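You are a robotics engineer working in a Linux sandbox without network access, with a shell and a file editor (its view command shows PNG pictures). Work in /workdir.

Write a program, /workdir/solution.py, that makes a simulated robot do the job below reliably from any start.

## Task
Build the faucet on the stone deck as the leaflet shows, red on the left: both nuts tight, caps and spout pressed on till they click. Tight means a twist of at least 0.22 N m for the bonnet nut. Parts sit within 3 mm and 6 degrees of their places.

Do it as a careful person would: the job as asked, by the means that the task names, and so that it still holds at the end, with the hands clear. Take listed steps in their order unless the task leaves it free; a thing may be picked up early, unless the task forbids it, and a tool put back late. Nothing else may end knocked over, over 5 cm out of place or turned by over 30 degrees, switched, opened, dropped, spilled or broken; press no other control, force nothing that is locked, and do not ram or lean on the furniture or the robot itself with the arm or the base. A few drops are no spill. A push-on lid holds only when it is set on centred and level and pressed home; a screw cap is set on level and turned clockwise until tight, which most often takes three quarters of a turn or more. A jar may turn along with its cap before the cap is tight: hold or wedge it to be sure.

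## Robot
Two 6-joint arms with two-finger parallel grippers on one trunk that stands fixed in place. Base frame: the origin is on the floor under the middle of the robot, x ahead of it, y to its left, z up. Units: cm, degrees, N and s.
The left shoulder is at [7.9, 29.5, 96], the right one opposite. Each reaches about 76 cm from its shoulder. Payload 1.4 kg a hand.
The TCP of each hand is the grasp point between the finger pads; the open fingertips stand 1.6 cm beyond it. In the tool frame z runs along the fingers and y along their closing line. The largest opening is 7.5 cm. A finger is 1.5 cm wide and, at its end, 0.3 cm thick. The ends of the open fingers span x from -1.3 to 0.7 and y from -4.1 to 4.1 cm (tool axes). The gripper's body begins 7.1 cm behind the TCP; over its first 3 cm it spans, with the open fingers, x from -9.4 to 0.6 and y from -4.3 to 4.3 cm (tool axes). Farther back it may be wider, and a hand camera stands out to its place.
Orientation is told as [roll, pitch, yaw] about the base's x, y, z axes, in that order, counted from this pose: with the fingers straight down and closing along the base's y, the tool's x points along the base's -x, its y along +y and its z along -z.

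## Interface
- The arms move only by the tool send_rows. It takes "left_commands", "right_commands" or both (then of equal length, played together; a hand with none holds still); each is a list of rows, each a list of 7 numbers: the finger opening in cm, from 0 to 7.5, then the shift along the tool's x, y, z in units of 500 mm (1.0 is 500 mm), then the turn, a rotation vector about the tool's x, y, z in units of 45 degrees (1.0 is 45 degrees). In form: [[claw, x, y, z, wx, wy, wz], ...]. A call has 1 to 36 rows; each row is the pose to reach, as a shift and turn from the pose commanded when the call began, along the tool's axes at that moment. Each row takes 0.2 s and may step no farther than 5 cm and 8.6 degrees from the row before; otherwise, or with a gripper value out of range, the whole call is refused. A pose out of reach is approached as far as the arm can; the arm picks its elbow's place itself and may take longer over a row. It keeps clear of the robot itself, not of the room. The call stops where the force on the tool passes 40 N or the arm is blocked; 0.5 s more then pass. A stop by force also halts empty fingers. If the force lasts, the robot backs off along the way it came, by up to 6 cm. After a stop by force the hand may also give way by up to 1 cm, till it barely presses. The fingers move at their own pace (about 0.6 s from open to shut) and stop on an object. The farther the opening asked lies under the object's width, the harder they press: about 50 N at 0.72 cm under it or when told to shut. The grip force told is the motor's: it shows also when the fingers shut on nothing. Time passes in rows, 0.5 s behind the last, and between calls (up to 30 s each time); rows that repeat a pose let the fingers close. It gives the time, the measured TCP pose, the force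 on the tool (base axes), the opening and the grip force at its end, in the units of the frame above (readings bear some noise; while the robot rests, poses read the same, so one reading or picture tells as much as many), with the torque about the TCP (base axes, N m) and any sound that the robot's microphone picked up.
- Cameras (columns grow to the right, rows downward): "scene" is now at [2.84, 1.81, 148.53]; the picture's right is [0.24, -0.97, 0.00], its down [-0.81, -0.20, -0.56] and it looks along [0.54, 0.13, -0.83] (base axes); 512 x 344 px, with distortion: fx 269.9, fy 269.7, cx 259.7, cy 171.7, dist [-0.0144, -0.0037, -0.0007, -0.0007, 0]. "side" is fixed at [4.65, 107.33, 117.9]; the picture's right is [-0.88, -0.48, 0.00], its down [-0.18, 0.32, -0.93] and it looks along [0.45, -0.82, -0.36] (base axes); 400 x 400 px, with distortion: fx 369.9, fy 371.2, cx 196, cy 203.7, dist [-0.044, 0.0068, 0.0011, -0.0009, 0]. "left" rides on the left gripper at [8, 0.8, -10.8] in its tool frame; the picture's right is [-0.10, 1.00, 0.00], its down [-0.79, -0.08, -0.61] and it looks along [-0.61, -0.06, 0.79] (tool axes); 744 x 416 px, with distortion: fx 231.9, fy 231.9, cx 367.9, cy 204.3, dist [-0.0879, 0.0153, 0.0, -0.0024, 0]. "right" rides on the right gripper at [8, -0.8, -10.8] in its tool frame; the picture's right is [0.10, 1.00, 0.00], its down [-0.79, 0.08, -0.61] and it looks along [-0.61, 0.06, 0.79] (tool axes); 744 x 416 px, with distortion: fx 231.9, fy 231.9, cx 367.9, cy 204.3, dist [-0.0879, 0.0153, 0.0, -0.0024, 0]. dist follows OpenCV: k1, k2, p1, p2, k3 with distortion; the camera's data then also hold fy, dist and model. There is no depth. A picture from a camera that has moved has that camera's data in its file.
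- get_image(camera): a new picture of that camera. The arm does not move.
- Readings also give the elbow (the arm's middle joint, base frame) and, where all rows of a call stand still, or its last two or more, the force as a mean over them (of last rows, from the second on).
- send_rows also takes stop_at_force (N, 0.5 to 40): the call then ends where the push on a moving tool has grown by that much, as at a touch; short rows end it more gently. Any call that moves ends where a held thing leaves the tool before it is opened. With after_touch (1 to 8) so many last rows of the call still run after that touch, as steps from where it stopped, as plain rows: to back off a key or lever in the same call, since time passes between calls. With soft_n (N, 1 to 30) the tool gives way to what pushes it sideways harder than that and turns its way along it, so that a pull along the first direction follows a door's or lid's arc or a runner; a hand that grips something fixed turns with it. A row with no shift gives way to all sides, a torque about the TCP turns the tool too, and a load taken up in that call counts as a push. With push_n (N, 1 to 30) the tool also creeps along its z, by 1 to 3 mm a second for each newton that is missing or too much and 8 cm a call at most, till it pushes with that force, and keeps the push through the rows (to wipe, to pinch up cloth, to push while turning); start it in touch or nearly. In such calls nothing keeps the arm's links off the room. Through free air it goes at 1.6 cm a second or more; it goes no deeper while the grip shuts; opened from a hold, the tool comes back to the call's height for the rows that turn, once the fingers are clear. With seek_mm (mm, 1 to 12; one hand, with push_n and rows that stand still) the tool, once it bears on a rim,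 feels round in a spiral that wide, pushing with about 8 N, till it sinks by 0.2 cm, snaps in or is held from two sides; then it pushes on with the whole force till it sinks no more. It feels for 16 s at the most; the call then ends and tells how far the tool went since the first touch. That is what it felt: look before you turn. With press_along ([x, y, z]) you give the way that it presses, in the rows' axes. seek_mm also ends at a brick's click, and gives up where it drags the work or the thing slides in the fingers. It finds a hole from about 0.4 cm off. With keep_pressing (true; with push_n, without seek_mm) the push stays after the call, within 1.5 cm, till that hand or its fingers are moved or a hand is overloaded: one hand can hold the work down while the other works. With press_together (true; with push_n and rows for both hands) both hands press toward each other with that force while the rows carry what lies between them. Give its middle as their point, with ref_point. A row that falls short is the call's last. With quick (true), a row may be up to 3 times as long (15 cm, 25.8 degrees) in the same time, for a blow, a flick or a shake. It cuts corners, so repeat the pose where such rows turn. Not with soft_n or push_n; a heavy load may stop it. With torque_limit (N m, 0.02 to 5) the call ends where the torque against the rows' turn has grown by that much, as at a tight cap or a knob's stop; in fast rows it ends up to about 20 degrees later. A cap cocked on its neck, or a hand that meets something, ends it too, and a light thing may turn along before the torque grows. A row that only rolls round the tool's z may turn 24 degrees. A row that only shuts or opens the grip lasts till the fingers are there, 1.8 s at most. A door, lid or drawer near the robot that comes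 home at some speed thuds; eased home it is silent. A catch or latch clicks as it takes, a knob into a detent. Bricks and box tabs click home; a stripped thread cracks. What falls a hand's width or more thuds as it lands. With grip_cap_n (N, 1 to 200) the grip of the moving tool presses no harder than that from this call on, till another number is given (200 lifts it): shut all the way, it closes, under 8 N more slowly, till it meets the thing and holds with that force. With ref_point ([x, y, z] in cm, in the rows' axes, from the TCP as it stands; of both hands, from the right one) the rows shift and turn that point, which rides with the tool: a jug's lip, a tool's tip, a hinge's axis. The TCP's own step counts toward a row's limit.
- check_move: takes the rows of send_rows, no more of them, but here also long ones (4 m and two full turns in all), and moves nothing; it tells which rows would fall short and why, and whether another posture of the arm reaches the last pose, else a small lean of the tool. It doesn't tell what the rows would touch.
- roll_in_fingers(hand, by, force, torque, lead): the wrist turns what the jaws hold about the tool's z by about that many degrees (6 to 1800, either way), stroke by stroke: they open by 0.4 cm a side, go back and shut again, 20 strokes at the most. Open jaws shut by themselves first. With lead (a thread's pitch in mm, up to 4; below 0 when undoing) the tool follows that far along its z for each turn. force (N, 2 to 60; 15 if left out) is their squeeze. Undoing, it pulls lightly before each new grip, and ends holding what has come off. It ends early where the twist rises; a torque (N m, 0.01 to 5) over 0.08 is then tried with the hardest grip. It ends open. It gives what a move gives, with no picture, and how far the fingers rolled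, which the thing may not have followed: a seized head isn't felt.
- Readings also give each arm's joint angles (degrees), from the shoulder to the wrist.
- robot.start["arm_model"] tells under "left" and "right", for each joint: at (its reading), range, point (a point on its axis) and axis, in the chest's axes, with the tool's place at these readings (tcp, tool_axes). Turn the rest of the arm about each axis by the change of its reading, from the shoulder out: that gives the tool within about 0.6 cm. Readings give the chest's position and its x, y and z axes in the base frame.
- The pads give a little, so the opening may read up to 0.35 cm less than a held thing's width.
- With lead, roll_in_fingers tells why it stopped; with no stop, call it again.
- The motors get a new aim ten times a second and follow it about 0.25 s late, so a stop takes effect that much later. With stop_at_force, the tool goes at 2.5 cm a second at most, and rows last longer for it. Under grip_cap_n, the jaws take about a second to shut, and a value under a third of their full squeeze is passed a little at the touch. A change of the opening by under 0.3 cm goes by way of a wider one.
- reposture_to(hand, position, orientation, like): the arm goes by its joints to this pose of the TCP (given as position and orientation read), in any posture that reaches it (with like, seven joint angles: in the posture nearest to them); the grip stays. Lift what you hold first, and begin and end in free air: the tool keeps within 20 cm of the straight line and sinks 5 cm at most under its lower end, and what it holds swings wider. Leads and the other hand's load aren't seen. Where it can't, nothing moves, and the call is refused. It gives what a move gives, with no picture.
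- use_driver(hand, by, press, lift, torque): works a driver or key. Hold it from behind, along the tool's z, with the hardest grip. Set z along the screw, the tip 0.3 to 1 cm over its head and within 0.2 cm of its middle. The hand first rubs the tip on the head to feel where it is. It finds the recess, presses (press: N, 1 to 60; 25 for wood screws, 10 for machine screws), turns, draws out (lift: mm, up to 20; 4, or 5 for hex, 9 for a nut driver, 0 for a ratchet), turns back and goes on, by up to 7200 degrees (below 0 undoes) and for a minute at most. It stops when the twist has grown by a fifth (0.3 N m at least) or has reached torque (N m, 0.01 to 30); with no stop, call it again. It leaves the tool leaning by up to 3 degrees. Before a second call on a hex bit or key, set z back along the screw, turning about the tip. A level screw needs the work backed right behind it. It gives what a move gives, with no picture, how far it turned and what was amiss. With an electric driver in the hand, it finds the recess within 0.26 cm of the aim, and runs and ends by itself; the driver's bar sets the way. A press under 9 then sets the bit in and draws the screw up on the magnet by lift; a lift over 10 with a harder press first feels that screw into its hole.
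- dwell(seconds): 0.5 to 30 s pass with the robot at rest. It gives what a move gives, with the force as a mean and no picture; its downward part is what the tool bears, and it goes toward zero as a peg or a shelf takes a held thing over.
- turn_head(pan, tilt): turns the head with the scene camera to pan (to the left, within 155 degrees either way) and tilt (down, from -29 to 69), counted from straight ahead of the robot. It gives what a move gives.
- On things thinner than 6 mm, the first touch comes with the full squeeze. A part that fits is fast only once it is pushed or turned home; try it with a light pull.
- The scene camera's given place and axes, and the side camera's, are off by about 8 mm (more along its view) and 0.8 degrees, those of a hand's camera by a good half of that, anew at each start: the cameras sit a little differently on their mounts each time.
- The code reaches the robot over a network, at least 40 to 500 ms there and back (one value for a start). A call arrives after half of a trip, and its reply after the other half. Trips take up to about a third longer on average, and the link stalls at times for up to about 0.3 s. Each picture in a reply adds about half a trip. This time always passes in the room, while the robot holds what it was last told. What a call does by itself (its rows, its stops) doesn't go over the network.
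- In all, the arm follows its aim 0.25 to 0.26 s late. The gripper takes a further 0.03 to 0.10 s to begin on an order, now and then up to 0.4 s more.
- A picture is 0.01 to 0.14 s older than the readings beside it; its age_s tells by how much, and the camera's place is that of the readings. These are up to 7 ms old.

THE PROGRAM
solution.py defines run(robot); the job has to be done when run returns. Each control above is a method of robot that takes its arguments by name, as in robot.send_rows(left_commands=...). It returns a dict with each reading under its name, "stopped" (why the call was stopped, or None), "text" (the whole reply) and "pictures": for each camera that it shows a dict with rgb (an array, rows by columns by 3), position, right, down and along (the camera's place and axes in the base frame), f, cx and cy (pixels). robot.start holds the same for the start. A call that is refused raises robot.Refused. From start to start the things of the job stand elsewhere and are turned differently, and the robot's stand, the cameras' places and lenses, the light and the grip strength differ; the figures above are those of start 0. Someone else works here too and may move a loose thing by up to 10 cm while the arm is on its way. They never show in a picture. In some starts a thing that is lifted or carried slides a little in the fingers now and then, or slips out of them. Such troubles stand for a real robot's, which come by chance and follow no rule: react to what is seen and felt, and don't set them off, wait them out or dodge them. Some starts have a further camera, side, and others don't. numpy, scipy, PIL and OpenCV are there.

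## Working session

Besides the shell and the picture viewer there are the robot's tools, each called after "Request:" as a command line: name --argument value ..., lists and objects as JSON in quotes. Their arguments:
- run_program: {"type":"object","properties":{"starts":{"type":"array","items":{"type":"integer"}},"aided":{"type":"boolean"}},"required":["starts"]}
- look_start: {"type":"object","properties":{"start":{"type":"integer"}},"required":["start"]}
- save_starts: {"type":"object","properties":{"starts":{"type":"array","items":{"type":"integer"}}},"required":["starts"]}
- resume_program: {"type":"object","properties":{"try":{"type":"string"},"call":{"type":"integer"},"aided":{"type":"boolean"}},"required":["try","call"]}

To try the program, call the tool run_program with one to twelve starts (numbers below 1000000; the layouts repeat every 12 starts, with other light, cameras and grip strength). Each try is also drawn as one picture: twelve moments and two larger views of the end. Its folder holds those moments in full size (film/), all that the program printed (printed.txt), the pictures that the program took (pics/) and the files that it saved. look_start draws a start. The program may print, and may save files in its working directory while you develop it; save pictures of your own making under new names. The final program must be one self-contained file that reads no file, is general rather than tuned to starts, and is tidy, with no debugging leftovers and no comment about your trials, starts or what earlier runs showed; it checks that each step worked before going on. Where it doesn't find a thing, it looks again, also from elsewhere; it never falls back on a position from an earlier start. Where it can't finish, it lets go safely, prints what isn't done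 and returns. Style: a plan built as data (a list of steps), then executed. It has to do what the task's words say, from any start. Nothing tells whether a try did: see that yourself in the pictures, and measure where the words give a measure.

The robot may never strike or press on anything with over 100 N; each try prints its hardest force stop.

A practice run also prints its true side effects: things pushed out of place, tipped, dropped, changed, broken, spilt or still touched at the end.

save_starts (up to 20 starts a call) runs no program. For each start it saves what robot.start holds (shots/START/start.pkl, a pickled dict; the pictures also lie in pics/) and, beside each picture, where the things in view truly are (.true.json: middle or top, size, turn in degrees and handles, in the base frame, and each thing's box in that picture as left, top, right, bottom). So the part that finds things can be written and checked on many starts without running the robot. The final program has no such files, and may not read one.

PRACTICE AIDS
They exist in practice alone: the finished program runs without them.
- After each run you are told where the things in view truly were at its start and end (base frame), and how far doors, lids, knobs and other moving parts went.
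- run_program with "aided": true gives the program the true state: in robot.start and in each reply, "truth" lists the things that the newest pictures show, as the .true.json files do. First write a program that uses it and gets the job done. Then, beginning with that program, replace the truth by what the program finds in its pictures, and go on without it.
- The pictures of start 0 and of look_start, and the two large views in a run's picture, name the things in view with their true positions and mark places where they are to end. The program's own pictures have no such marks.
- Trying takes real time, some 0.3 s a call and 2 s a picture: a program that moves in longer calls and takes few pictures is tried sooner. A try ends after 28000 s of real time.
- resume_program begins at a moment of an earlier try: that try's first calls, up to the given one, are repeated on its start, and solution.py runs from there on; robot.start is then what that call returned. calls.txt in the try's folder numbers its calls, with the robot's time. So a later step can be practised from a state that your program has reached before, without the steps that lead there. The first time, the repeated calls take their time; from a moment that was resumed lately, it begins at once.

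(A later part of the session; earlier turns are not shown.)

```bash
cd /workdir && cat src/40_vision.py src/50_kinematics.py
```

```text
# ----------------------------------------------------------------------------------------------
# Vision: shapes are matched to pictures by their edges and their paints.
# ----------------------------------------------------------------------------------------------

def ramp(value, none, full):
    return np.clip((value - none) / (full - none), 0, 1)


def sample(image, uv, how=cv2.INTER_LINEAR):
    return cv2.remap(image, uv.astype(np.float32), None, how, borderMode=cv2.BORDER_REPLICATE)


class View:
    """A picture with its camera."""
    BINS = 8

    def __init__(self, picture):
        u, _, vt = np.linalg.svd(np.array([picture["right"], picture["down"], picture["along"]], float).T)
        self.pose = frame(picture["position"], u @ vt)
        self.focal = np.array([picture["f"], picture.get("fy", picture["f"])], float)
        self.centre = np.array([picture["cx"], picture["cy"]], float)
        self.lens = np.array(picture.get("dist", np.zeros(5)), float)
        rgb = np.asarray(picture["rgb"], np.float32)
        self.rgb = rgb * np.float32(235 / max(np.percentile(rgb[::4, ::4, 0], 90), 100))
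        self.size = np.array(rgb.shape[1::-1])
        self.maps = {}

    @property
    def eye(self):
        return self.pose[:3, 3]

    def project(self, points):
        local = (points - self.eye) @ self.pose[:3, :3]
        flat = local[..., :2] / np.maximum(local[..., 2], 0.35 * norm(local) + 1e-9)[..., None]
        x, y = flat[..., 0], flat[..., 1]
        k1, k2, p1, p2, k3 = self.lens
        r2 = x * x + y * y
        gain = 1 + r2 * (k1 + r2 * (k2 + r2 * k3))
        bent = np.stack([x * gain + 2 * p1 * x * y + p2 * (r2 + 2 * x * x),
                         y * gain + 2 * p2 * x * y + p1 * (r2 + 2 * y * y)], axis=-1)
        return bent * self.focal + self.centre

    def jacobian(self, points):
        """Pixels per cm of each point's shift: n x 2 x 3."""
        return (self.project(points[:, None] + 0.01 * np.eye(3)) - self.project(points)[:, None]).transpose(0, 2, 1) * 100

    def ray(self, uv):
        K = np.array([[self.focal[0], 0, self.centre[0]], [0, self.focal[1], self.centre[1]], [0, 0, 1]])
        flat = cv2.undistortPointsIter(np.array(uv, float).reshape(1, 1, 2), K, self.lens, None, None, (3, 40, 1e-6))
        return self.pose[:3, :3] @ unit(np.r_[flat.ravel(), 1])

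    def shows(self, points, margin=3):
        uv = self.project(points)
        return ((uv > margin) & (uv < self.size - 1 - margin)).all(-1)

    @cached_property
    def signal(self):
        """Brightness and two colour differences, scaled so that edges of each count alike."""
        level = np.sqrt(np.maximum(self.rgb, 0) + 20) * 22
        return level @ np.float32([[0.33, 1.0, 0.45], [0.34, -1.0, 0.45], [0.33, 0.0, -0.9]])

    @cached_property
    def tensor(self):
        smooth = cv2.GaussianBlur(self.signal, (0, 0), 0.6)
        gx, gy = (cv2.Sobel(smooth, cv2.CV_32F, *order, scale=0.125) for order in ((1, 0), (0, 1)))
        xx, xy, yy = (cv2.transform(a * b, np.ones((1, 3))) for a, b in ((gx, gx), (gx, gy), (gy, gy)))
        strength = np.sqrt(xx + yy)
        scale = 1 / np.maximum(strength, 1e-3) / (strength + 2.5 + 0.6 * cv2.blur(strength, (9, 9)))
        return (xx - yy) * scale, 2 * xy * scale

    def map(self, name):
        """How well each pixel shows a paint (by name) or an edge across a direction (by number)."""
        if name not in self.maps:
            if isinstance(name, str):
                r, g, b = cv2.split(cv2.GaussianBlur(self.rgb, (0, 0), 0.6) + np.float32(8))
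                self.maps[name] = PAINTS[name](r, g, b).astype(np.float32)
            else:
                phi = 2 * math.pi * name / self.BINS
                aligned = np.maximum(self.tensor[0] * math.cos(phi) + self.tensor[1] * math.sin(phi), 0)
                self.maps[name] = aligned * aligned / np.maximum(cv2.magnitude(*self.tensor), 1e-3)
        return self.maps[name]


PAINTS = {
    "dark": lambda r, g, b: ramp(np.maximum(np.maximum(r, g), b), 130, 60),
    "red": lambda r, g, b: ramp(r / g, 1.6, 2.3),
    "blue": lambda r, g, b: ramp(b / np.maximum(r, g), 1.15, 1.5),
    "brass": lambda r, g, b: ramp(b / g, 0.7, 0.5) * ramp(r / g, 1.9, 1.6),
    "white": lambda r, g, b: ramp(np.minimum(b, r), 130, 190),
}


class Sketch:
    """What a view would show of a shape: edge points and painted points, less those hidden."""

    def __init__(self, view, shape, others=Shape(), gap_px=3.0):
        eye, solid = view.eye, shape + others
        edges, painted = [], {}
        for piece in shape.pieces:
            middle = piece.a if isinstance(piece, Cone) else piece.corners.mean(0)
            edges.append(piece.edges(eye, gap_px * norm(middle - eye) / view.focal[0]))
            for paint, points in piece.patches(eye):
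                painted.setdefault(paint, []).append(points)
        edges = np.vstack(edges)
        own = edges[~shape.hides(edges[:, :3], eye)]
        edges = own[view.shows(own[:, :3]) & ~others.hides(own[:, :3], eye)]
        self.share = len(edges) / max(len(own), 1)
        self.points, self.directions = edges[:, :3], edges[:, 3:]
        self.painted = {}
        for paint, points in painted.items():
            points = np.vstack(points)
            points = points[view.shows(points) & ~solid.hides(points, eye)]
            if len(points) >= 3:
                self.painted[paint] = points

    def trace(self, view, move):
        """The edge points after the move: in space, in the picture, and their normals there."""
        points = apply(move, self.points)
        uv = view.project(points)
        along = unit(view.project(apply(move, self.points + 0.02 * self.directions)) - uv)
        return points, uv, along[:, ::-1] * (1, -1)

    def scores(self, view, move, reach):
        """How well the sketch matches when it is moved and then slid by up to reach pixels."""
        _, uv, normals = self.trace(view, move)
        bins = np.round(np.arctan2(normals[:, 1], normals[:, 0]) / np.pi * view.BINS).astype(int) % view.BINS
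        groups = [(int(k), uv[bins == k], 1 / len(uv)) for k in np.unique(bins)]
        for paint, points in self.painted.items():
            weight = 0.35 / len(self.painted)
            groups.append((paint, view.project(apply(move, points)), weight / len(points)))
            if paint != "dark":
                hull = cv2.convexHull(uv.astype(np.float32))[:, 0]
                groups.append((paint, hull + 2.5 * unit(hull - hull.mean(0)), -weight / len(hull)))
        side = 2 * np.asarray(reach, int) + 1
        total = np.zeros(side[::-1], np.float32)
        for name, spots, weight in groups:
            corners = np.round(spots).astype(int) - reach
            lo, hi = corners.min(0), corners.max(0) + side
            window = view.map(name)[np.ix_(np.arange(lo[1], hi[1]).clip(0, view.size[1] - 1),
                                           np.arange(lo[0], hi[0]).clip(0, view.size[0] - 1))]
            windows = np.lib.stride_tricks.sliding_window_view(window, side[::-1])
            total += weight * windows[corners[:, 1] - lo[1], corners[:, 0] - lo[0]].sum(0)
        return total


@dataclass
class Match:
    pose: np.ndarray
    score: float = 0.0
    spread: np.ndarray = None
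    share: float = 0.0


def edge_offsets(view, uv, normals, reach):
    """For each point: how far along its normal the nearest clear edge lies, and how clear it is."""
    steps = np.arange(-reach - 1, reach + 1.01, 0.5)
    line = uv[:, None] + steps[:, None] * normals[:, None]
    along = normals[:, None, ::-1] * (1, -1)
    colours = sum(sample(view.signal, line + k * along, cv2.INTER_CUBIC) for k in (-1, 0, 1)) / 3
    slope, steps = norm(colours[:, 2:] - colours[:, :-2]), steps[1:-1]
    left, here, right = slope[:, :-2], slope[:, 1:-1], slope[:, 2:]
    merit = (here >= left) * (here > right) * np.sqrt(here) * np.exp(-(steps[1:-1] / reach) ** 2)
    at = np.arange(len(uv)), merit.argmax(1)
    fine = 0.25 * (left[at] - right[at]) / np.minimum(left[at] - 2 * here[at] + right[at], -1e-6)
    return steps[1:-1][at[1]] + fine.clip(-0.3, 0.3), (merit[at] > 0) * ramp(here[at], 2.0, 14.0)


def refine(view, sketch, start, guess, doubt, pivot, reaches):
    """Pull the sketch (drawn at the pose start) onto the picture's edges, held back by the guess."""
    pose, sure = start, np.linalg.inv(doubt)
    for reach in reaches:
        points, uv, normals = sketch.trace(view, pose @ inverse(start))
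        offsets, clear = edge_offsets(view, uv, normals, reach)
        J = np.einsum("ni,nij,njk->nk", normals, view.jacobian(points), step_jacobian(points - pivot))
        strayed, step = step_between(guess, pose, pivot), np.zeros(6)
        for _ in range(3):
            weight = clear / (1 + ((offsets - J @ step) / (0.3 * reach)) ** 2) * min(1.0, 60 / len(uv)) / 0.5 ** 2
            H = J.T @ (J * weight[:, None]) + sure
            step = np.linalg.solve(H, J.T @ (weight * offsets) - sure @ strayed)
        pose = nudged(pose, step, pivot)
    return pose, np.linalg.inv(H)


def locate(view, shape, guess, doubt, pivot, others=Shape(), tries=16):
    """Find a shape near its guessed pose. doubt is the covariance of the guess about the pivot."""
    sketch = Sketch(view, shape.moved(guess), others, 4.0)
    if len(sketch.points) < 10:
        return Match(guess, 0.0, doubt)
    J = (view.jacobian(sketch.points) @ step_jacobian(sketch.points - pivot)).mean(0)
    seen = J @ doubt @ J.T + np.eye(2)
    gain, sure = doubt @ J.T @ np.linalg.inv(seen), np.linalg.inv(doubt)
    reach = np.clip(3 * np.sqrt(np.diag(seen)), 3, 70).astype(int)
    slides = np.stack(np.meshgrid(*(np.arange(-r, r + 1) for r in reach)), axis=-1)
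    cost = 0.008 * (slides @ np.linalg.inv(seen) * slides).sum(-1)
    draws = np.random.default_rng(0).standard_normal((tries, 6)) @ np.linalg.cholesky(doubt).T
    draws[0] = 0
    found = []
    for step in draws - draws @ (gain @ J).T:
        scores = cv2.GaussianBlur(sketch.scores(view, nudged(np.eye(4), step, pivot), reach), (0, 0), 0.8) - cost
        found.append((scores.max(), step + gain @ slides.reshape(-1, 2)[scores.argmax()]))
    matches = []
    for _, step in sorted(found, key=lambda item: -item[0])[:3]:
        start = nudged(guess, step, pivot)
        for reaches, gap in (((5, 3.5, 2.5), 4.0), ((2, 1.5, 1.5), 2.5)):
            sketch = Sketch(view, shape.moved(start), others, gap)
            if len(sketch.points) < 10:
                break
            drawn, (start, cov) = start, refine(view, sketch, start, guess, doubt, pivot, reaches)
        else:
            strayed = step_between(guess, start, pivot)
            score = sketch.scores(view, start @ inverse(drawn), np.zeros(2, int)).item()
            matches.append(Match(start, score - 0.002 * strayed @ sure @ strayed, cov, sketch.share))
    return max(matches, key=lambda match: match.score, default=Match(guess, 0.0, doubt))


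# ----------------------------------------------------------------------------------------------
# The arms' build: six joints from the shoulder to the wrist.
# ----------------------------------------------------------------------------------------------

SIDES = ("left", "right")
MIRROR = {"left": -1.0, "right": 1.0}
SHOULDER = {"left": np.array([6.0, 30.0, 96.0]), "right": np.array([6.0, -30.0, 96.0])}
SHOULDER_ARM, UPPER_ARM, FOREARM, WRIST, ELBOW_KINK = 2.0, 26.4, 25.225, 7.4, 13.755
WRIST_IN_TOOL = np.array([-4.4, 0.0, -16.63])
JOINT_RANGE = np.array([[-148, 173], [-88, 118], [ELBOW_KINK, 175], [-88, 88], [2, 178], [-118, 118]])
FINGERS_DOWN = np.diag([-1.0, 1.0, -1.0])
FINGERTIP, PAD = np.array([0.7, 0.0, 1.6]), np.array([0.0, 0.0, 0.7])
CAMERA_MOUNT = {side: upright((0, 0, 0), -5.6 * MIRROR[side]) @ frame((8.06, 0, -10.78), turn(Y * -37.73) @ turn(Z * 90))
                for side in SIDES}


def leaning(yaw, lean):
    """The tool's axes with the fingers closing level and leaning from straight down toward yaw."""
    return turn(Z * yaw) @ turn(Y * -lean) @ FINGERS_DOWN


def forward(side, q):
    """The tool's pose, and a point and the axis of each joint."""
    mirror = MIRROR[side]
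    swing, lift, elbow, pitch, splay, roll = np.radians(q)
    out = np.array([math.cos(mirror * swing), math.sin(mirror * swing), 0.0])
    across = np.array([-out[1], out[0], 0.0])
    slopes = lift + np.array([0, elbow - math.radians(ELBOW_KINK), elbow + pitch, elbow + pitch + math.pi / 2])
    upper, fore, wrist, under = np.outer(np.sin(slopes), out) + np.outer(np.cos(slopes), Z)
    points = np.cumsum([SHOULDER[side], SHOULDER_ARM * out, UPPER_ARM * upper, FOREARM * fore, WRIST * wrist, 0 * Z], axis=0)
    z = wrist * math.sin(splay) + across * mirror * math.cos(splay)
    x = under * math.cos(roll) + np.cross(z, under) * mirror * math.sin(roll)
    R = np.c_[x, np.cross(z, x), z]
    return frame(points[-1] - R @ WRIST_IN_TOOL, R), points, np.array([mirror * Z, across, across, across, mirror * under, mirror * z])


def solve(side, pose):
    """The joint angles for a pose, and the reach that is left over there."""
    mirror, x, z = MIRROR[side], pose[:3, 0], pose[:3, 2]
    centre = apply(pose, WRIST_IN_TOOL) - SHOULDER[side]
    out = unit(centre * (1, 1, 0))
    slope = math.atan2(z @ out, z[2]) % (2 * math.pi)
    ahead, up = centre @ out - SHOULDER_ARM - WRIST * math.sin(slope), centre[2] - WRIST * math.cos(slope)
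    span = math.hypot(ahead, up)
    bend = math.acos(np.clip((span ** 2 - UPPER_ARM ** 2 - FOREARM ** 2) / (2 * UPPER_ARM * FOREARM), -1, 1))
    lift = math.atan2(ahead, up) - math.atan2(FOREARM * math.sin(bend), UPPER_ARM + FOREARM * math.cos(bend))
    elbow = bend + math.radians(ELBOW_KINK)
    under = out * math.cos(slope) - Z * math.sin(slope)
    q = (mirror * math.atan2(out[1], out[0]), lift, elbow, slope - lift - elbow,
         math.acos(np.clip(mirror * (z[1] * out[0] - z[0] * out[1]), -1, 1)),
         mirror * math.atan2(np.cross(under, x) @ z, under @ x))
    return np.degrees(q), UPPER_ARM + FOREARM - span


def gravity_load(points, axes):
    """Roughly the torque of the arm's own weight on each joint, as a share of the most it bears."""
    masses = np.array([(points[1] + points[2]) / 2, (points[2] + points[3]) / 2, points[3], points[4]])
    weights = np.array([1.0, 1.0, 0.5, 1.0]) * (np.arange(6)[:, None] <= np.array([1, 2, 3, 5]))
    torques = np.einsum("jm,jmi,ji->j", weights, np.cross(masses - points[:, None], -Z), axes)
    return torques / np.array([1, 120, 60, 10, 10, 10])
```

```bash
cd /workdir && cat src/60_belief.py src/70_arm.py
```

```text
# ----------------------------------------------------------------------------------------------
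# Belief: one Kalman filter over the arms' errors, the cameras' mounts and the poses of things.
# ----------------------------------------------------------------------------------------------

def carry(T):
    """Turns a step about the origin of the frame T into one about the origin that T is given from."""
    R = T[:3, :3]
    return np.block([[R, np.radians(np.cross(T[:3, 3], R.T).T)], [np.zeros((3, 3)), R]])


@dataclass
class Estimate:
    """A pose, and its step about the origin for an error in each unknown."""
    pose: np.ndarray
    sway: np.ndarray

    def __matmul__(self, other):
        if isinstance(other, Estimate):
            return Estimate(self.pose @ other.pose, self.sway + carry(self.pose) @ other.sway)
        return Estimate(self.pose @ other, self.sway)

    def inverse(self):
        back = inverse(self.pose)
        return Estimate(back, -carry(back) @ self.sway)

    def about(self, pivot):
        return carry(frame(-pivot)) @ self.sway


class Belief:
    """Each name stands for six unknowns: a pose, or one number for each joint."""

    def __init__(self, names):
        self.slots = {name: slice(6 * i, 6 * i + 6) for i, name in enumerate(names)}
        self.mean, self.cov = np.zeros(6 * len(names)), np.zeros((6 * len(names),) * 2)
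        self.poses = {}

    def pick(self, name):
        return np.eye(len(self.mean))[self.slots[name]]

    def fixed(self, pose):
        return Estimate(pose, np.zeros((6, len(self.mean))))

    def frame(self, name):
        return Estimate(self.poses[name], carry(frame(self.poses[name][:3, 3])) @ self.pick(name))

    def doubt(self, estimate, pivot):
        return estimate.about(pivot) @ self.cov @ estimate.about(pivot).T

    def blur(self, name, noise):
        self.cov[self.slots[name], self.slots[name]] += noise

    def fade(self, name, keep, sigma):
        """Forget part of what is known of these unknowns."""
        slot = self.slots[name]
        self.mean[slot] *= keep
        self.cov[slot] *= keep
        self.cov[:, slot] *= keep
        self.blur(name, np.diag((1 - keep ** 2) * sigma ** 2 * np.ones(6)))

    def assign(self, name, estimate, noise):
        change = np.eye(len(self.mean))
        change[self.slots[name]] = estimate.about(estimate.pose[:3, 3])
        self.poses[name], self.cov = estimate.pose, change @ self.cov @ change.T
        self.blur(name, noise)

    def learn(self, H, before, step, after):
        """A measurement moved H by step, and narrowed its covariance from before to after."""
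        gain = self.cov @ H.T @ np.linalg.inv(before)
        self.cov = self.cov - gain @ (before - after) @ gain.T
        self.cov = (self.cov + self.cov.T) / 2
        change = gain @ step
        self.mean += change
        for name, pose in self.poses.items():
            self.poses[name] = nudged(pose, change[self.slots[name]], pose[:3, 3])


# ----------------------------------------------------------------------------------------------
# An arm. Poses handed to it are true poses: it takes out what is known of its own errors.
# ----------------------------------------------------------------------------------------------

SLACK = 0.1  # what a move adds to a joint's error
FULLY_OPEN = 7.5


class Arm:
    UNKNOWNS = ("offset", "flex", "slack", "mount")

    def __init__(self, robot, belief, side):
        self.robot, self.belief, self.side = robot, belief, side
        self.q = np.zeros(6)
        self.take(robot.start)
        self.aim, self.aim_lost, self.claw = self.read, False, min(self.gap, FULLY_OPEN)
        belief.fade((side, "offset"), 0.0, 1.3)
        belief.fade((side, "flex"), 0.0, 0.8)
        belief.assign((side, "mount"), belief.fixed(CAMERA_MOUNT[side]), spread(0.42, 0.33))

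    def take(self, reply):
        side = self.side
        axes = Rotation.from_euler("xyz", reply[side + "_orientation"], degrees=True).as_matrix() @ FINGERS_DOWN
        self.moved_to(frame(reply[side + "_position"], axes))
        self.gap = reply[side + "_finger_gap"]
        self.force, self.torque = np.array(reply[side + "_ft_force"]), np.array(reply[side + "_ft_torque"])

    def moved_to(self, read):
        before, self.read, self.q = self.q, read, solve(self.side, read)[0]
        self.belief.fade((self.side, "slack"), math.exp(-norm(self.q - before) / 15), SLACK)

    def errors(self, q):
        """How the joints' errors at this posture follow from the unknowns."""
        offset, flex, slack = (self.belief.pick((self.side, name)) for name in self.UNKNOWNS[:3])
        return offset + gravity_load(*forward(self.side, q)[1:])[:, None] * flex + slack

    def hand(self):
        errors = self.errors(self.q)
        pose, points, axes = forward(self.side, self.q + errors @ self.belief.mean)
        return Estimate(pose, np.c_[np.radians(np.cross(points, axes)), axes].T @ errors)

    def camera(self):
        return self.hand() @ self.belief.frame((self.side, "mount"))

    def joints_for(self, pose):
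        q = solve(self.side, pose)[0]
        return q - self.errors(q) @ self.belief.mean

    def play(self, aims, **options):
        """Send poses, as the motors count them, as rows."""
        for first in range(0, len(aims), 36):
            batch = aims[first:first + 36]
            steps = [inverse(self.aim) @ aim for aim in batch]
            rows = [[float(v) for v in (self.claw, *step[:3, 3] / 50, *turn_of(step[:3, :3]) / 45)] for step in steps]
            reply = self.robot.send_rows(**{self.side + "_commands": rows}, **options)
            self.take(reply)
            cut_short = "now the measured one" in reply["text"]
            self.aim = self.read if cut_short or self.aim_lost and "push_n" not in options and self.moves(rows) else batch[-1]
            if cut_short:
                self.aim_lost = False
                break
            if "push_n" in options:
                self.aim, self.aim_lost = shifted(batch[-1], self.read[:3, 3] - batch[-1][:3, 3]), True
            elif self.moves(rows):
                self.aim_lost = False
        return reply

    @staticmethod
    def moves(rows):
        return norm(np.array(rows[-1][1:4])) * 50 > 1.5

    def follow(self, postures, pace=4.5, **options):
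        """Pass through joint postures, easing off and in, at up to pace cm a row."""
        aims = [self.aim] + [forward(self.side, q)[0] for q in postures]
        steps = np.array([step_between(a, b, a[:3, 3]) for a, b in zip(aims, aims[1:])])
        marks = np.r_[0, np.cumsum(np.maximum(norm(steps[:, :3]) / pace, norm(steps[:, 3:]) / 8) + 1e-6)]
        count = math.ceil(marks[-1] + min(marks[-1], 2))
        speeds = np.minimum(np.minimum(np.arange(count), np.arange(count)[::-1]) / 3 + 1 / 3, 1)
        rows = []
        for mark in np.cumsum(speeds) / speeds.sum() * marks[-1]:
            i = min(np.searchsorted(marks, mark), len(steps)) - 1
            rows.append(nudged(aims[i], steps[i] * (mark - marks[i]) / (marks[i + 1] - marks[i]), aims[i][:3, 3]))
        return self.play(rows, **options)

    def glide(self, goal, pace=2.5, **options):
        """Move in a straight line."""
        start = self.hand().pose
        step = step_between(start, goal, start[:3, 3])
        count = math.ceil(max(norm(step[:3]) / 3, norm(step[3:]) / 8) + 1e-6)
        line = [nudged(start, step * k / count, start[:3, 3]) for k in range(1, count + 1)]
        return self.follow([self.joints_for(pose) for pose in line], pace, **options)

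    def nudge(self, shift, spin=(0, 0, 0), pivot=None, rows=1, rest=0, **options):
        """Move on from the present aim, so that the joints' trailing is kept as it is."""
        hand = self.hand().pose
        moved = [nudged(hand, np.r_[shift, spin] * min(k / rows, 1), hand[:3, 3] if pivot is None else pivot)
                 for k in range(1, rows + rest + 1)]
        q_aim = solve(self.side, self.aim)[0] - self.joints_for(hand)
        return self.play([forward(self.side, q_aim + self.joints_for(pose))[0] for pose in moved], **options)

    def grip(self, claw, rows=1, **options):
        self.claw = claw
        return self.play([self.aim] * rows, **options)

    def press(self, force, rows, **options):
        down = [float(v) for v in -self.hand().pose[2, :3]]
        return self.play([self.aim] * rows, push_n=force, press_along=down, **options)

    def look(self):
        """A picture from the hand. Its camera's place is the newest reading of the hand's."""
        view = View(self.robot.get_image(camera=self.side)["pictures"][self.side])
        self.moved_to(view.pose @ inverse(CAMERA_MOUNT[self.side]))
        return view
```

```bash
cd /workdir && cat dev/xrig.py dev/x5.py dev/lib.py dev/build.sh
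```

```text
import pickle, time
np.set_printoptions(precision=2, suppress=True, linewidth=200)


@dataclass
class Thing:
    name: str
    shape: Shape
    height: float
    width: float = 0.0
    tip: float = 0.0
    holder: object = None
    seat: np.ndarray = None


def make_things():
    return {t.name: t for t in [
        Thing("faucet deck", DECK, 12.4),
        Thing("red cartridge", cartridge("red"), 7.8, 1.6, 2.8), Thing("blue cartridge", cartridge("blue"), 7.8, 1.6, 2.8),
        Thing("bonnet nut 1", NUT, 1.8, 3.7, 0.4), Thing("bonnet nut 2", NUT, 1.8, 3.7, 0.4),
        Thing("tall handle base 1", TALL_BASE, 4.7, 5.4, 1.2), Thing("tall handle base 2", TALL_BASE, 4.7, 5.4, 1.2),
        Thing("cross handle 1", CROSS_HANDLE, 2.2, 2.4, 0.7), Thing("cross handle 2", CROSS_HANDLE, 2.2, 2.4, 0.7),
        Thing("red index cap", index_cap("red"), 1.5, 2.2, 0.4), Thing("blue index cap", index_cap("blue"), 1.5, 2.2, 0.4),
        Thing("spout gasket", GASKET, 0.5, 5.5, -0.3), Thing("low spout base", LOW_BASE, 2.1, 5.3, 0.2),
        Thing("lift rod", ROD, 9.5, 0.6, 6.5), Thing("white rod cap", ROD_CAP, 2.2, 1.8, 0.7),
        Thing("gooseneck spout", SPOUT, 14.0, 2.0, 7.0)]}


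class Spy:
    """dev: counts calls, keeps truth and pictures"""
    def __init__(self, robot):
        self._r, self.start, self.Refused, self.calls, self.truth, self.pic, self.last = robot, robot.start, robot.Refused, 0, None, None, robot.start
    def __getattr__(self, name):
        f = getattr(self._r, name)
        def call(**kw):
            r = f(**kw); self.calls += 1
            if name == "get_image": self.truth, self.pic = r.get("truth"), r["pictures"][kw["camera"]]
            else: self.last = r
            return r
        return call


def extra(reply):
    return [l for l in reply["text"].split("\n") if l and not l.startswith(("left", "right", "chest", "head", "time", "stops so"))]


class Rig:
    def __init__(self, robot):
        self.robot, self.things = Spy(robot), make_things()
        self.belief = Belief([(s, n) for s in SIDES for n in Arm.UNKNOWNS] + list(self.things))
        self.arms = {s: Arm(self.robot, self.belief, s) for s in SIDES}
        self.deck = self.things["faucet deck"]; self.log = []

    def from_truth(self, tr=None):
        tr = sorted(tr or self.robot.start["truth"], key=lambda t: -t["centre"][1]); seen = {}
        for t in tr:
            n = t["name"]
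            if n not in self.things: seen[n] = seen.get(n, 0) + 1; n += f" {seen[n]}"
            T = upright((*t["centre"][:2], t["centre"][2] - self.things[n].height / 2), t["yaw"] + 90)
            if "goose" in n: T = T @ frame((4.05, 0, 0))
            if n not in self.belief.poses: self.belief.assign(n, self.belief.fixed(T), spread(0.03, 0.1) if "deck" in n else spread((0.3, 0.3, 0.05), (1, 1, 2) if t["tilt"] < 2 else 6))

    def estimate(self, thing):
        if thing.holder is None: return self.belief.frame(thing.name)
        base = thing.holder.hand() if isinstance(thing.holder, Arm) else self.estimate(thing.holder)
        return base @ self.belief.frame(thing.name)

    def pose(self, thing):
        return self.estimate(thing).pose

    def calibrate(self, arm, view):
        mount = self.belief.frame((arm.side, "mount")); view.pose = mount.pose
        H = -mount.about(view.eye); before = H @ self.belief.cov @ H.T + spread(0.02, 0.05)
        match = locate(view, fingers(arm.gap), np.eye(4), before, view.eye, tries=8)
        if match.score > 0.5: self.belief.learn(H, before, step_between(np.eye(4), match.pose, view.eye), match.spread)
        return match.score

    def observe(self, arm, view, thing, tries=10, least=0.4):
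        camera, estimate = arm.camera(), self.estimate(thing); view.pose = camera.pose
        pivot = apply(estimate.pose, Z * thing.height / 2)
        H = estimate.about(pivot) - camera.about(pivot); range_ = norm(pivot - view.eye)
        ray = turn_onto(Z, pivot - view.eye)
        noise = spread(np.array([0.001, 0.001, 0.002]) * range_, 0.1, ray) if thing is self.deck else spread(np.array([0.002, 0.002, 0.012]) * range_, 1.0, ray)
        before = H @ self.belief.cov @ H.T + noise
        others = fingers(arm.gap).moved(arm.hand().pose); shape = thing.shape
        for o in self.things.values():
            if o is thing or o.name not in self.belief.poses: continue
            if o.holder is thing: shape = shape + o.shape.moved(self.belief.poses[o.name])
            elif norm(self.pose(o)[:3, 3] - view.eye) < range_ + 8 and (o is self.deck or view.shows(self.pose(o)[:3, 3], -50)): others = others + o.shape.moved(self.pose(o))
        match = locate(view, shape, estimate.pose, before, pivot, others, tries)
        step = step_between(estimate.pose, match.pose, pivot)
        if match.score > least: self.belief.learn(H, before, step, match.spread)
        print(f"   saw {thing.name} {match.score:.2f} step", step, "sd", np.sqrt(np.diag(before))[:3], "->", np.sqrt(np.diag(match.spread))[:3])
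        return match

    def look(self, arm, *things, tag=""):
        view = arm.look()
        if arm.gap > 4 and np.trace(self.belief.cov[self.belief.slots[arm.side, "mount"]][:, self.belief.slots[arm.side, "mount"]][:3, :3]) > 0.003: self.calibrate(arm, view)
        for thing in things: self.observe(arm, view, thing)
        self.log.append(dict(tag=tag, side=arm.side, pic=self.robot.pic, truth=self.robot.truth, cam=arm.camera().pose, hand=arm.hand().pose, gap=arm.gap, q=arm.q,
                             poses={t.name: self.pose(t) for t in self.things.values() if t.name in self.belief.poses}, names=[t.name for t in things], call=self.robot.calls))
        for thing in things:
            if thing is not self.deck: self.tell(thing)
        return view

    def true(self, thing):
        c = apply(self.pose(thing), (-4.05 if "goose" in thing.name else 0, 0, thing.height / 2))
        ts = [t for t in self.robot.truth or [] if thing.name.startswith(t["name"])]
        return (min(ts, key=lambda t: norm(np.array(t["centre"]) - c)) if ts else None), c

    def tell(self, thing):
        t, c = self.true(thing)
        if t:
            D = inverse(self.pose(self.deck)); T = self.pose(thing)
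            print(f"   TRUE {thing.name} deck-frame centre", apply(D, t["centre"]), "foot", round(t["foot_top_z"][0] - 74 - SLAB_TOP, 2), "tilt", t["tilt"], "yaw", t["yaw"], "| belief err", c - t["centre"], "tilt %.1f" % angle_between(T[:3, 2], Z))

    def grasp_pose(self, thing, yaw, lean):
        R = leaning(yaw, lean); T = self.pose(thing)
        pad = apply(T, Z * (thing.tip + (R @ (PAD - FINGERTIP))[2]))
        return frame(pad - R @ PAD, R)

    def travel(self, arm, goal, height=97.0):
        start = arm.hand().pose
        up = [shifted(p, Z * max(height - p[2, 3], 0)) for p in (start, goal)]
        line = lambda A, B, n: [nudged(A, step_between(A, B, A[:3, 3]) * k / n, A[:3, 3]) for k in range(1, n + 1)]
        qa, qb = arm.joints_for(up[0]), arm.joints_for(up[1])
        qs = [arm.joints_for(p) for p in line(start, up[0], 3)] + list(np.linspace(qa, qb, 9)[1:]) + [arm.joints_for(p) for p in line(up[1], goal, 3)]
        r = arm.follow(qs)
        if extra(r) or r["stopped"]: print("travel:", extra(r))

    def creep(self, arm, point_of, goal_of, steps, **options):
        """come down in steps, mending the miss each time"""
        for rise in steps:
            r = arm.nudge(goal_of() + Z * rise - point_of(), rows=2, **options)
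            if r["stopped"]: print("creep:", extra(r)); break
        print("   crept, miss", goal_of() + Z * rise - point_of())

    def pick(self, arm, thing, yaw, lean, force=None):
        arm.claw = min(thing.width + 2.5, FULLY_OPEN)
        G = lambda: self.grasp_pose(thing, yaw, lean)
        over = thing.height - thing.tip + 1.5
        self.travel(arm, shifted(G(), Z * (over + 4))); self.look(arm, thing, tag="hover")
        arm.glide(shifted(G(), Z * 1.5)); self.look(arm, thing, tag="near")
        self.creep(arm, lambda: arm.hand().pose[:3, 3], lambda: G()[:3, 3], (0.7, 0.3, 0))
        self.look(arm, thing, tag="at")
        r = arm.grip(0.0, 1, **({"grip_cap_n": force} if force else {})); print("grip", arm.gap, r[arm.side + "_gripper_force"], extra(r))
        held = arm.hand().inverse() @ self.estimate(thing)
        self.belief.assign(thing.name, held, spread((0.07, 0.3, 0.07), 1.5)); thing.holder = arm
        held = self.belief.frame(thing.name); p = apply(held.pose, Z * (thing.tip + 1)); H = held.about(p)[[1, 3]]
        axis = held.pose[:3, 2]; H[1] = np.cross(axis, Y) @ held.about(p)[3:]
        before = H @ self.belief.cov @ H.T + np.diag([0.02, 0.5]) ** 2
        self.belief.learn(H, before, np.array([-p[1], -np.degrees(axis[1])]), np.zeros((2, 2)))
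        print("   centred by", -p[1], -np.degrees(axis[1]))
        arm.glide(shifted(arm.hand().pose, Z * 4)); self.look(arm, thing, tag="held")

    def hand_for(self, arm, thing, T, yaw):
        """hand pose with the held thing's foot and axis as T's, the hand turned toward yaw"""
        held = self.belief.poses[thing.name]; H = T @ inverse(held)
        return swung(H, turn(T[:3, 2] * wrap(yaw - heading(np.cross(H[:3, 1], Z)))), T[:3, 3])

    def present(self, arm, thing, post, mouth, yaw):
        M = lambda: self.pose(self.deck) @ on_post(post, mouth)
        self.travel(arm, shifted(self.hand_for(arm, thing, M(), yaw), Z * 4), height=max(97, arm.hand().pose[2, 3]))
        self.look(arm, self.deck, thing, tag="over")
        arm.glide(shifted(self.hand_for(arm, thing, M(), yaw), Z * 1.4), 1.0)
        self.look(arm, self.deck, thing, tag="over2")
        return M

    def foot(self, thing):
        return self.pose(thing)[:3, 3]

    def release(self, arm, thing, post, height, yaw=0):
        arm.grip(min(thing.width + 1.5, FULLY_OPEN), 1)
        thing.holder = self.deck; self.belief.assign(thing.name, self.belief.fixed(on_post(post, height) @ upright((0, 0, 0), yaw)), spread(0.02, 0.3))

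    def save(self, name="log.pkl"):
        pickle.dump(self.log, open(name, "wb"))

    def checkpoint(self, tag):
        state = (self.belief.mean, self.belief.cov, self.belief.poses, {n: (getattr(t.holder, "side", None) or getattr(t.holder, "name", None)) for n, t in self.things.items()},
                 {s: (a.aim, a.claw, a.q, a.read, a.gap) for s, a in self.arms.items()})
        pickle.dump(state, open(f"state_{tag}.pkl", "wb")); print("CHECKPOINT", tag, "after call", self.robot.calls); self.save()

    def restore(self, path):
        self.belief.mean, self.belief.cov, self.belief.poses, holders, arms = pickle.load(open(path, "rb"))
        for n, h in holders.items(): self.things[n].holder = self.arms.get(h) or self.things.get(h)
        for s, a in self.arms.items(): a.aim, a.claw, a.q, a.read, a.gap = arms[s]


def bearing(side, p):
    return heading(np.asarray(p)[:3] - SHOULDER[side])


def warm_up(rig, arm):
    D = rig.pose(rig.deck); post = "hot" if arm.side == "left" else "cold"
    for dy, lean, dyaw in ((4, 15, 20), (0, 30, -20), (0, 40, 5)):
        p = apply(D, (-5, POSTS[post][1] + dy * np.sign(POSTS[post][1]), 19)); R = leaning(bearing(arm.side, p) + dyaw, lean)
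        while solve(arm.side, frame(p, R))[1] < 1.5: p = p - 0.5 * unit((p - SHOULDER[arm.side]) * (1, 1, 0))
        rig.travel(arm, frame(p, R), 90); view = arm.look(); rig.calibrate(arm, view); rig.observe(arm, view, rig.deck, 40, 0.6)


def all_truth(start):
    import json, glob
    th = {}
    for f in glob.glob(f"/workdir/shots/{start}/pics/*.true.json"):
        for t in json.load(open(f))["things"]: th[t["name"], tuple(t["centre"])] = t
    return list(th.values())


def insert(rig, arm, part, post, mouth, seat, yaw, force=8, click=0, free=None):
    M = rig.present(arm, part, post, mouth, yaw) if free is None else rig.present(arm, part, post, free, yaw)
    at = lambda h: (rig.pose(rig.deck) @ on_post(post, h))[:3, 3]
    top = mouth if free is None else free
    rig.creep(arm, lambda: rig.foot(part), lambda: at(0), [top + 0.9, top + 0.6, top + 0.3] + ([] if free is None else list(np.arange(free - 0.5, mouth + 0.2, -0.7))))
    rig.look(arm, rig.deck, part, tag="mouth")
    say = lambda w, r: print(w, r["stopped"], extra(r), "foot", rig.foot(part) - at(0), arm.force, arm.gap, "t", r["time"])
    say("PRESS", arm.press(force, 6 + int((mouth - seat) * 3.5))); rig.look(arm, rig.deck, tag="in"); rig.tell(part)
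    if rig.foot(part)[2] - at(0)[2] > mouth - 0.3:
        say("SEEK", arm.press(force, 5, seek_mm=4)); rig.look(arm, rig.deck, tag="in"); rig.tell(part)
    for f in ((14, 20, 28) if click else ()):
        r = arm.press(f, 10); say(f"CLICK{f}", r); rig.look(arm, tag="in"); rig.tell(part)
        if "click" in r["text"]: break
    t, _ = rig.true(part); h = t["foot_top_z"][0] - 74 - SLAB_TOP if t else seat
    rig.release(arm, part, post, h); arm.glide(shifted(arm.hand().pose, Z * (part.height - part.tip + 2.5))); rig.look(arm, tag="done"); rig.tell(part)
    t, _ = rig.true(part); h = t["foot_top_z"][0] - 74 - SLAB_TOP if t else seat
    rig.belief.poses[part.name] = on_post(post, h)
    rig.checkpoint(part.name.replace(" ", "_"))
    return h


def park(rig, arm):
    rig.travel(arm, frame((30, -48 * MIRROR[arm.side], 100), leaning(-35 * MIRROR[arm.side], 10)))


def turn_nut(rig, arm, part, post, yaw):
    at = lambda: (rig.pose(rig.deck) @ on_post(post, 0))[:3, 3]; high = 0
    for stroke in range(16):
        rig.belief.poses[part.name] = on_post(post, max(1.6 - stroke * 0.05, 1.2))
        G = lambda a: rig.grasp_pose(part, yaw + a, 25)
        arm.claw = 5.2; a0 = wrap(heading(np.cross(arm.hand().pose[:3, 1], Z)) - yaw)
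        arm.follow([arm.joints_for(G(a)) for a in np.linspace(a0, 55, 8)[1:]]); miss = G(55)[:3, 3] - arm.hand().pose[:3, 3]; arm.grip(0.0)
        if stroke < 8:
            r = arm.follow([arm.joints_for(G(a)) for a in np.linspace(55, -55, 12)[1:]], torque_limit=0.25)
            print(stroke, "miss", miss, "turned to %.0f" % wrap(heading(np.cross(arm.hand().pose[:3, 1], Z)) - yaw), arm.force, arm.torque, arm.gap, extra(r), r["time"])
        else:
            for a in np.arange(45, -56, -10):
                r = arm.follow([arm.joints_for(G(a))]); arm.grip(0.0, 2); high += arm.torque[2] > 0.2 or high > 0
                print(stroke, "aim", a, "at %.1f" % wrap(heading(np.cross(arm.hand().pose[:3, 1], Z)) - yaw), arm.force, arm.torque, arm.gap, extra(r), extra(rig.robot.last))
                if high: rig.look(arm, tag="turned"); rig.tell(part)
                if high > 13: return
        rig.look(arm, tag="turned"); rig.tell(part); arm.grip(5.2); rig.checkpoint(f"stroke{stroke}")


def run(robot):
    import os
    rig = Rig(robot); T = rig.things; L, R = rig.arms["left"], rig.arms["right"]
    layout = 10 if robot.start["truth"][0]["centre"][1] > 15 else 6
    branch = "A"
    if layout == 6:
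        try: os.close(os.open("/workdir/dev/lockB", os.O_CREAT | os.O_EXCL)); branch = "B"
        except FileExistsError: branch = "C"
    print(branch, os.getcwd()); rig.from_truth(all_truth(layout))
    to = lambda arm, post: bearing(arm.side, apply(rig.pose(rig.deck), (*POSTS[post], 0)))
    get = lambda arm, part, lean=35, yaw=None, **kw: rig.pick(arm, part, bearing(arm.side, rig.foot(part)) if yaw is None else yaw, lean, **kw)
    try:
        if branch == "A":
            warm_up(rig, L); get(L, T["red cartridge"]); insert(rig, L, T["red cartridge"], "hot", 2.1, 0, to(L, "hot"))
            nut = T["bonnet nut 1"]; nut.tip = 0.8; get(L, nut, 25); insert(rig, L, nut, "hot", 4.87, 1.6, to(L, "hot"), 6, free=7.8)
            nut.tip = 0.3; L.glide(rig.grasp_pose(nut, to(L, "hot"), 25)); turn_nut(rig, L, nut, "hot", to(L, "hot"))
        if branch == "C":
            park(rig, L); warm_up(rig, R); y = to(R, "cold")
            get(R, T["blue cartridge"]); insert(rig, R, T["blue cartridge"], "cold", 2.1, 0, y)
            p = T["tall handle base 2"]; p.width = 4.8; get(R, p); insert(rig, R, p, "cold", 2.5, 0, y, free=7.8)
            p = T["cross handle 2"]; a = heading(rig.pose(p)[:3, 0]); b = bearing("right", rig.foot(p)); get(R, p, 35, b + wrap(a + 45 - b, 90))
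            a = heading(rig.pose(rig.deck)[:3, 0]); h = insert(rig, R, p, "cold", 7.8, 4.9, y + wrap(a + 45 - y, 90), click=1)
            p = T["blue index cap"]; get(R, p); insert(rig, R, p, "cold", max(7.8, h + 2.2), 7.0, y + wrap(a + 45 - y, 90), click=1)
        if branch == "B":
            park(rig, R); warm_up(rig, L); y = to(L, "shank")
            p = T["spout gasket"]; get(L, p, force=8); insert(rig, L, p, "shank", 5.8, 0.3, y, 4)
            p = T["low spout base"]; get(L, p); insert(rig, L, p, "shank", 5.8, 0.5, y, 6)
            park(rig, L); warm_up(rig, R); y = to(R, "guide")
            p = T["lift rod"]; get(R, p, 47); h = insert(rig, R, p, "guide", 3.1, 0, y, 5)
            p = T["white rod cap"]; get(R, p, 47); insert(rig, R, p, "guide", h + 9.5, h + 8.5, y, 5, click=1)
            p = T["gooseneck spout"]; get(R, p, 40, heading(rig.pose(p)[:3, 0]) + 55); insert(rig, R, p, "shank", 5.8, 2.6, heading(rig.pose(rig.deck)[:3, 0]) + 55, click=1)
    finally:
        rig.save()
    print("\n" * 1500)
import glob, pickle, json, time, sys, os
os.environ['OPENBLAS_NUM_THREADS']='1'
def _load(upto):
    for f in sorted(glob.glob('/workdir/src/*.py')):
        if int(os.path.basename(f)[:2])<=upto: exec(compile(open(f).read(),f,'exec'),globals())
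_load(99)
np.set_printoptions(precision=2,suppress=True,linewidth=200)
def overlay(view,ptsets,zoom=4,pad=10,box=None,flip=True,label=None):
    allp=np.vstack(ptsets) if len(ptsets) else None
    if box is None: box=np.r_[allp.min(0)-pad,allp.max(0)+pad]
    x0,y0,x1,y1=[int(v) for v in box]; w,h=view.size
    x0,y0,x1,y1=max(x0,0),max(y0,0),min(x1,w),min(y1,h)
    im=cv2.resize(np.clip(view.rgb[y0:y1,x0:x1,::-1],0,255).astype(np.uint8),None,fx=zoom,fy=zoom,interpolation=cv2.INTER_CUBIC)
    for P,col in zip(ptsets,[(0,255,0),(255,0,255),(255,255,0),(0,0,255)]*9):
        for u,v in P: cv2.circle(im,(int(round((u-x0+.5)*zoom-.5)),int(round((v-y0+.5)*zoom-.5))),1 if zoom>=3 else 0,col,-1)
    if flip: im=im[::-1,::-1].copy()
    if label: cv2.putText(im,label,(3,14),0,0.45,(0,0,0),3); cv2.putText(im,label,(3,14),0,0.45,(0,255,255),1)
    return im
def pts(view,shape,T,others=None,gap=3.0): return view.project(Sketch(view,shape.moved(T),others or Shape(),gap).points)
def tile(ims,W=1400):
    rows=[];row=[];w=0
    for im in ims:
        if row and w+im.shape[1]>W: rows.append(row);row=[];w=0
        row.append(im);w+=im.shape[1]
    rows.append(row); out=[]
    W=max(sum(i.shape[1] for i in r) for r in rows)
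    for r in rows:
        h=max(i.shape[0] for i in r); x=np.hstack([np.pad(i,((0,h-i.shape[0]),(0,0),(0,0))) for i in r]); out.append(np.pad(x,((0,0),(0,W-x.shape[1]),(0,0))))
    return np.vstack(out)
#!/bin/bash
# usage: dev/build.sh extra.py ...   -> solution.py
cd /workdir && cat src/*.py "$@" > solution.py && python3 -m py_compile solution.py && wc -l solution.py
```

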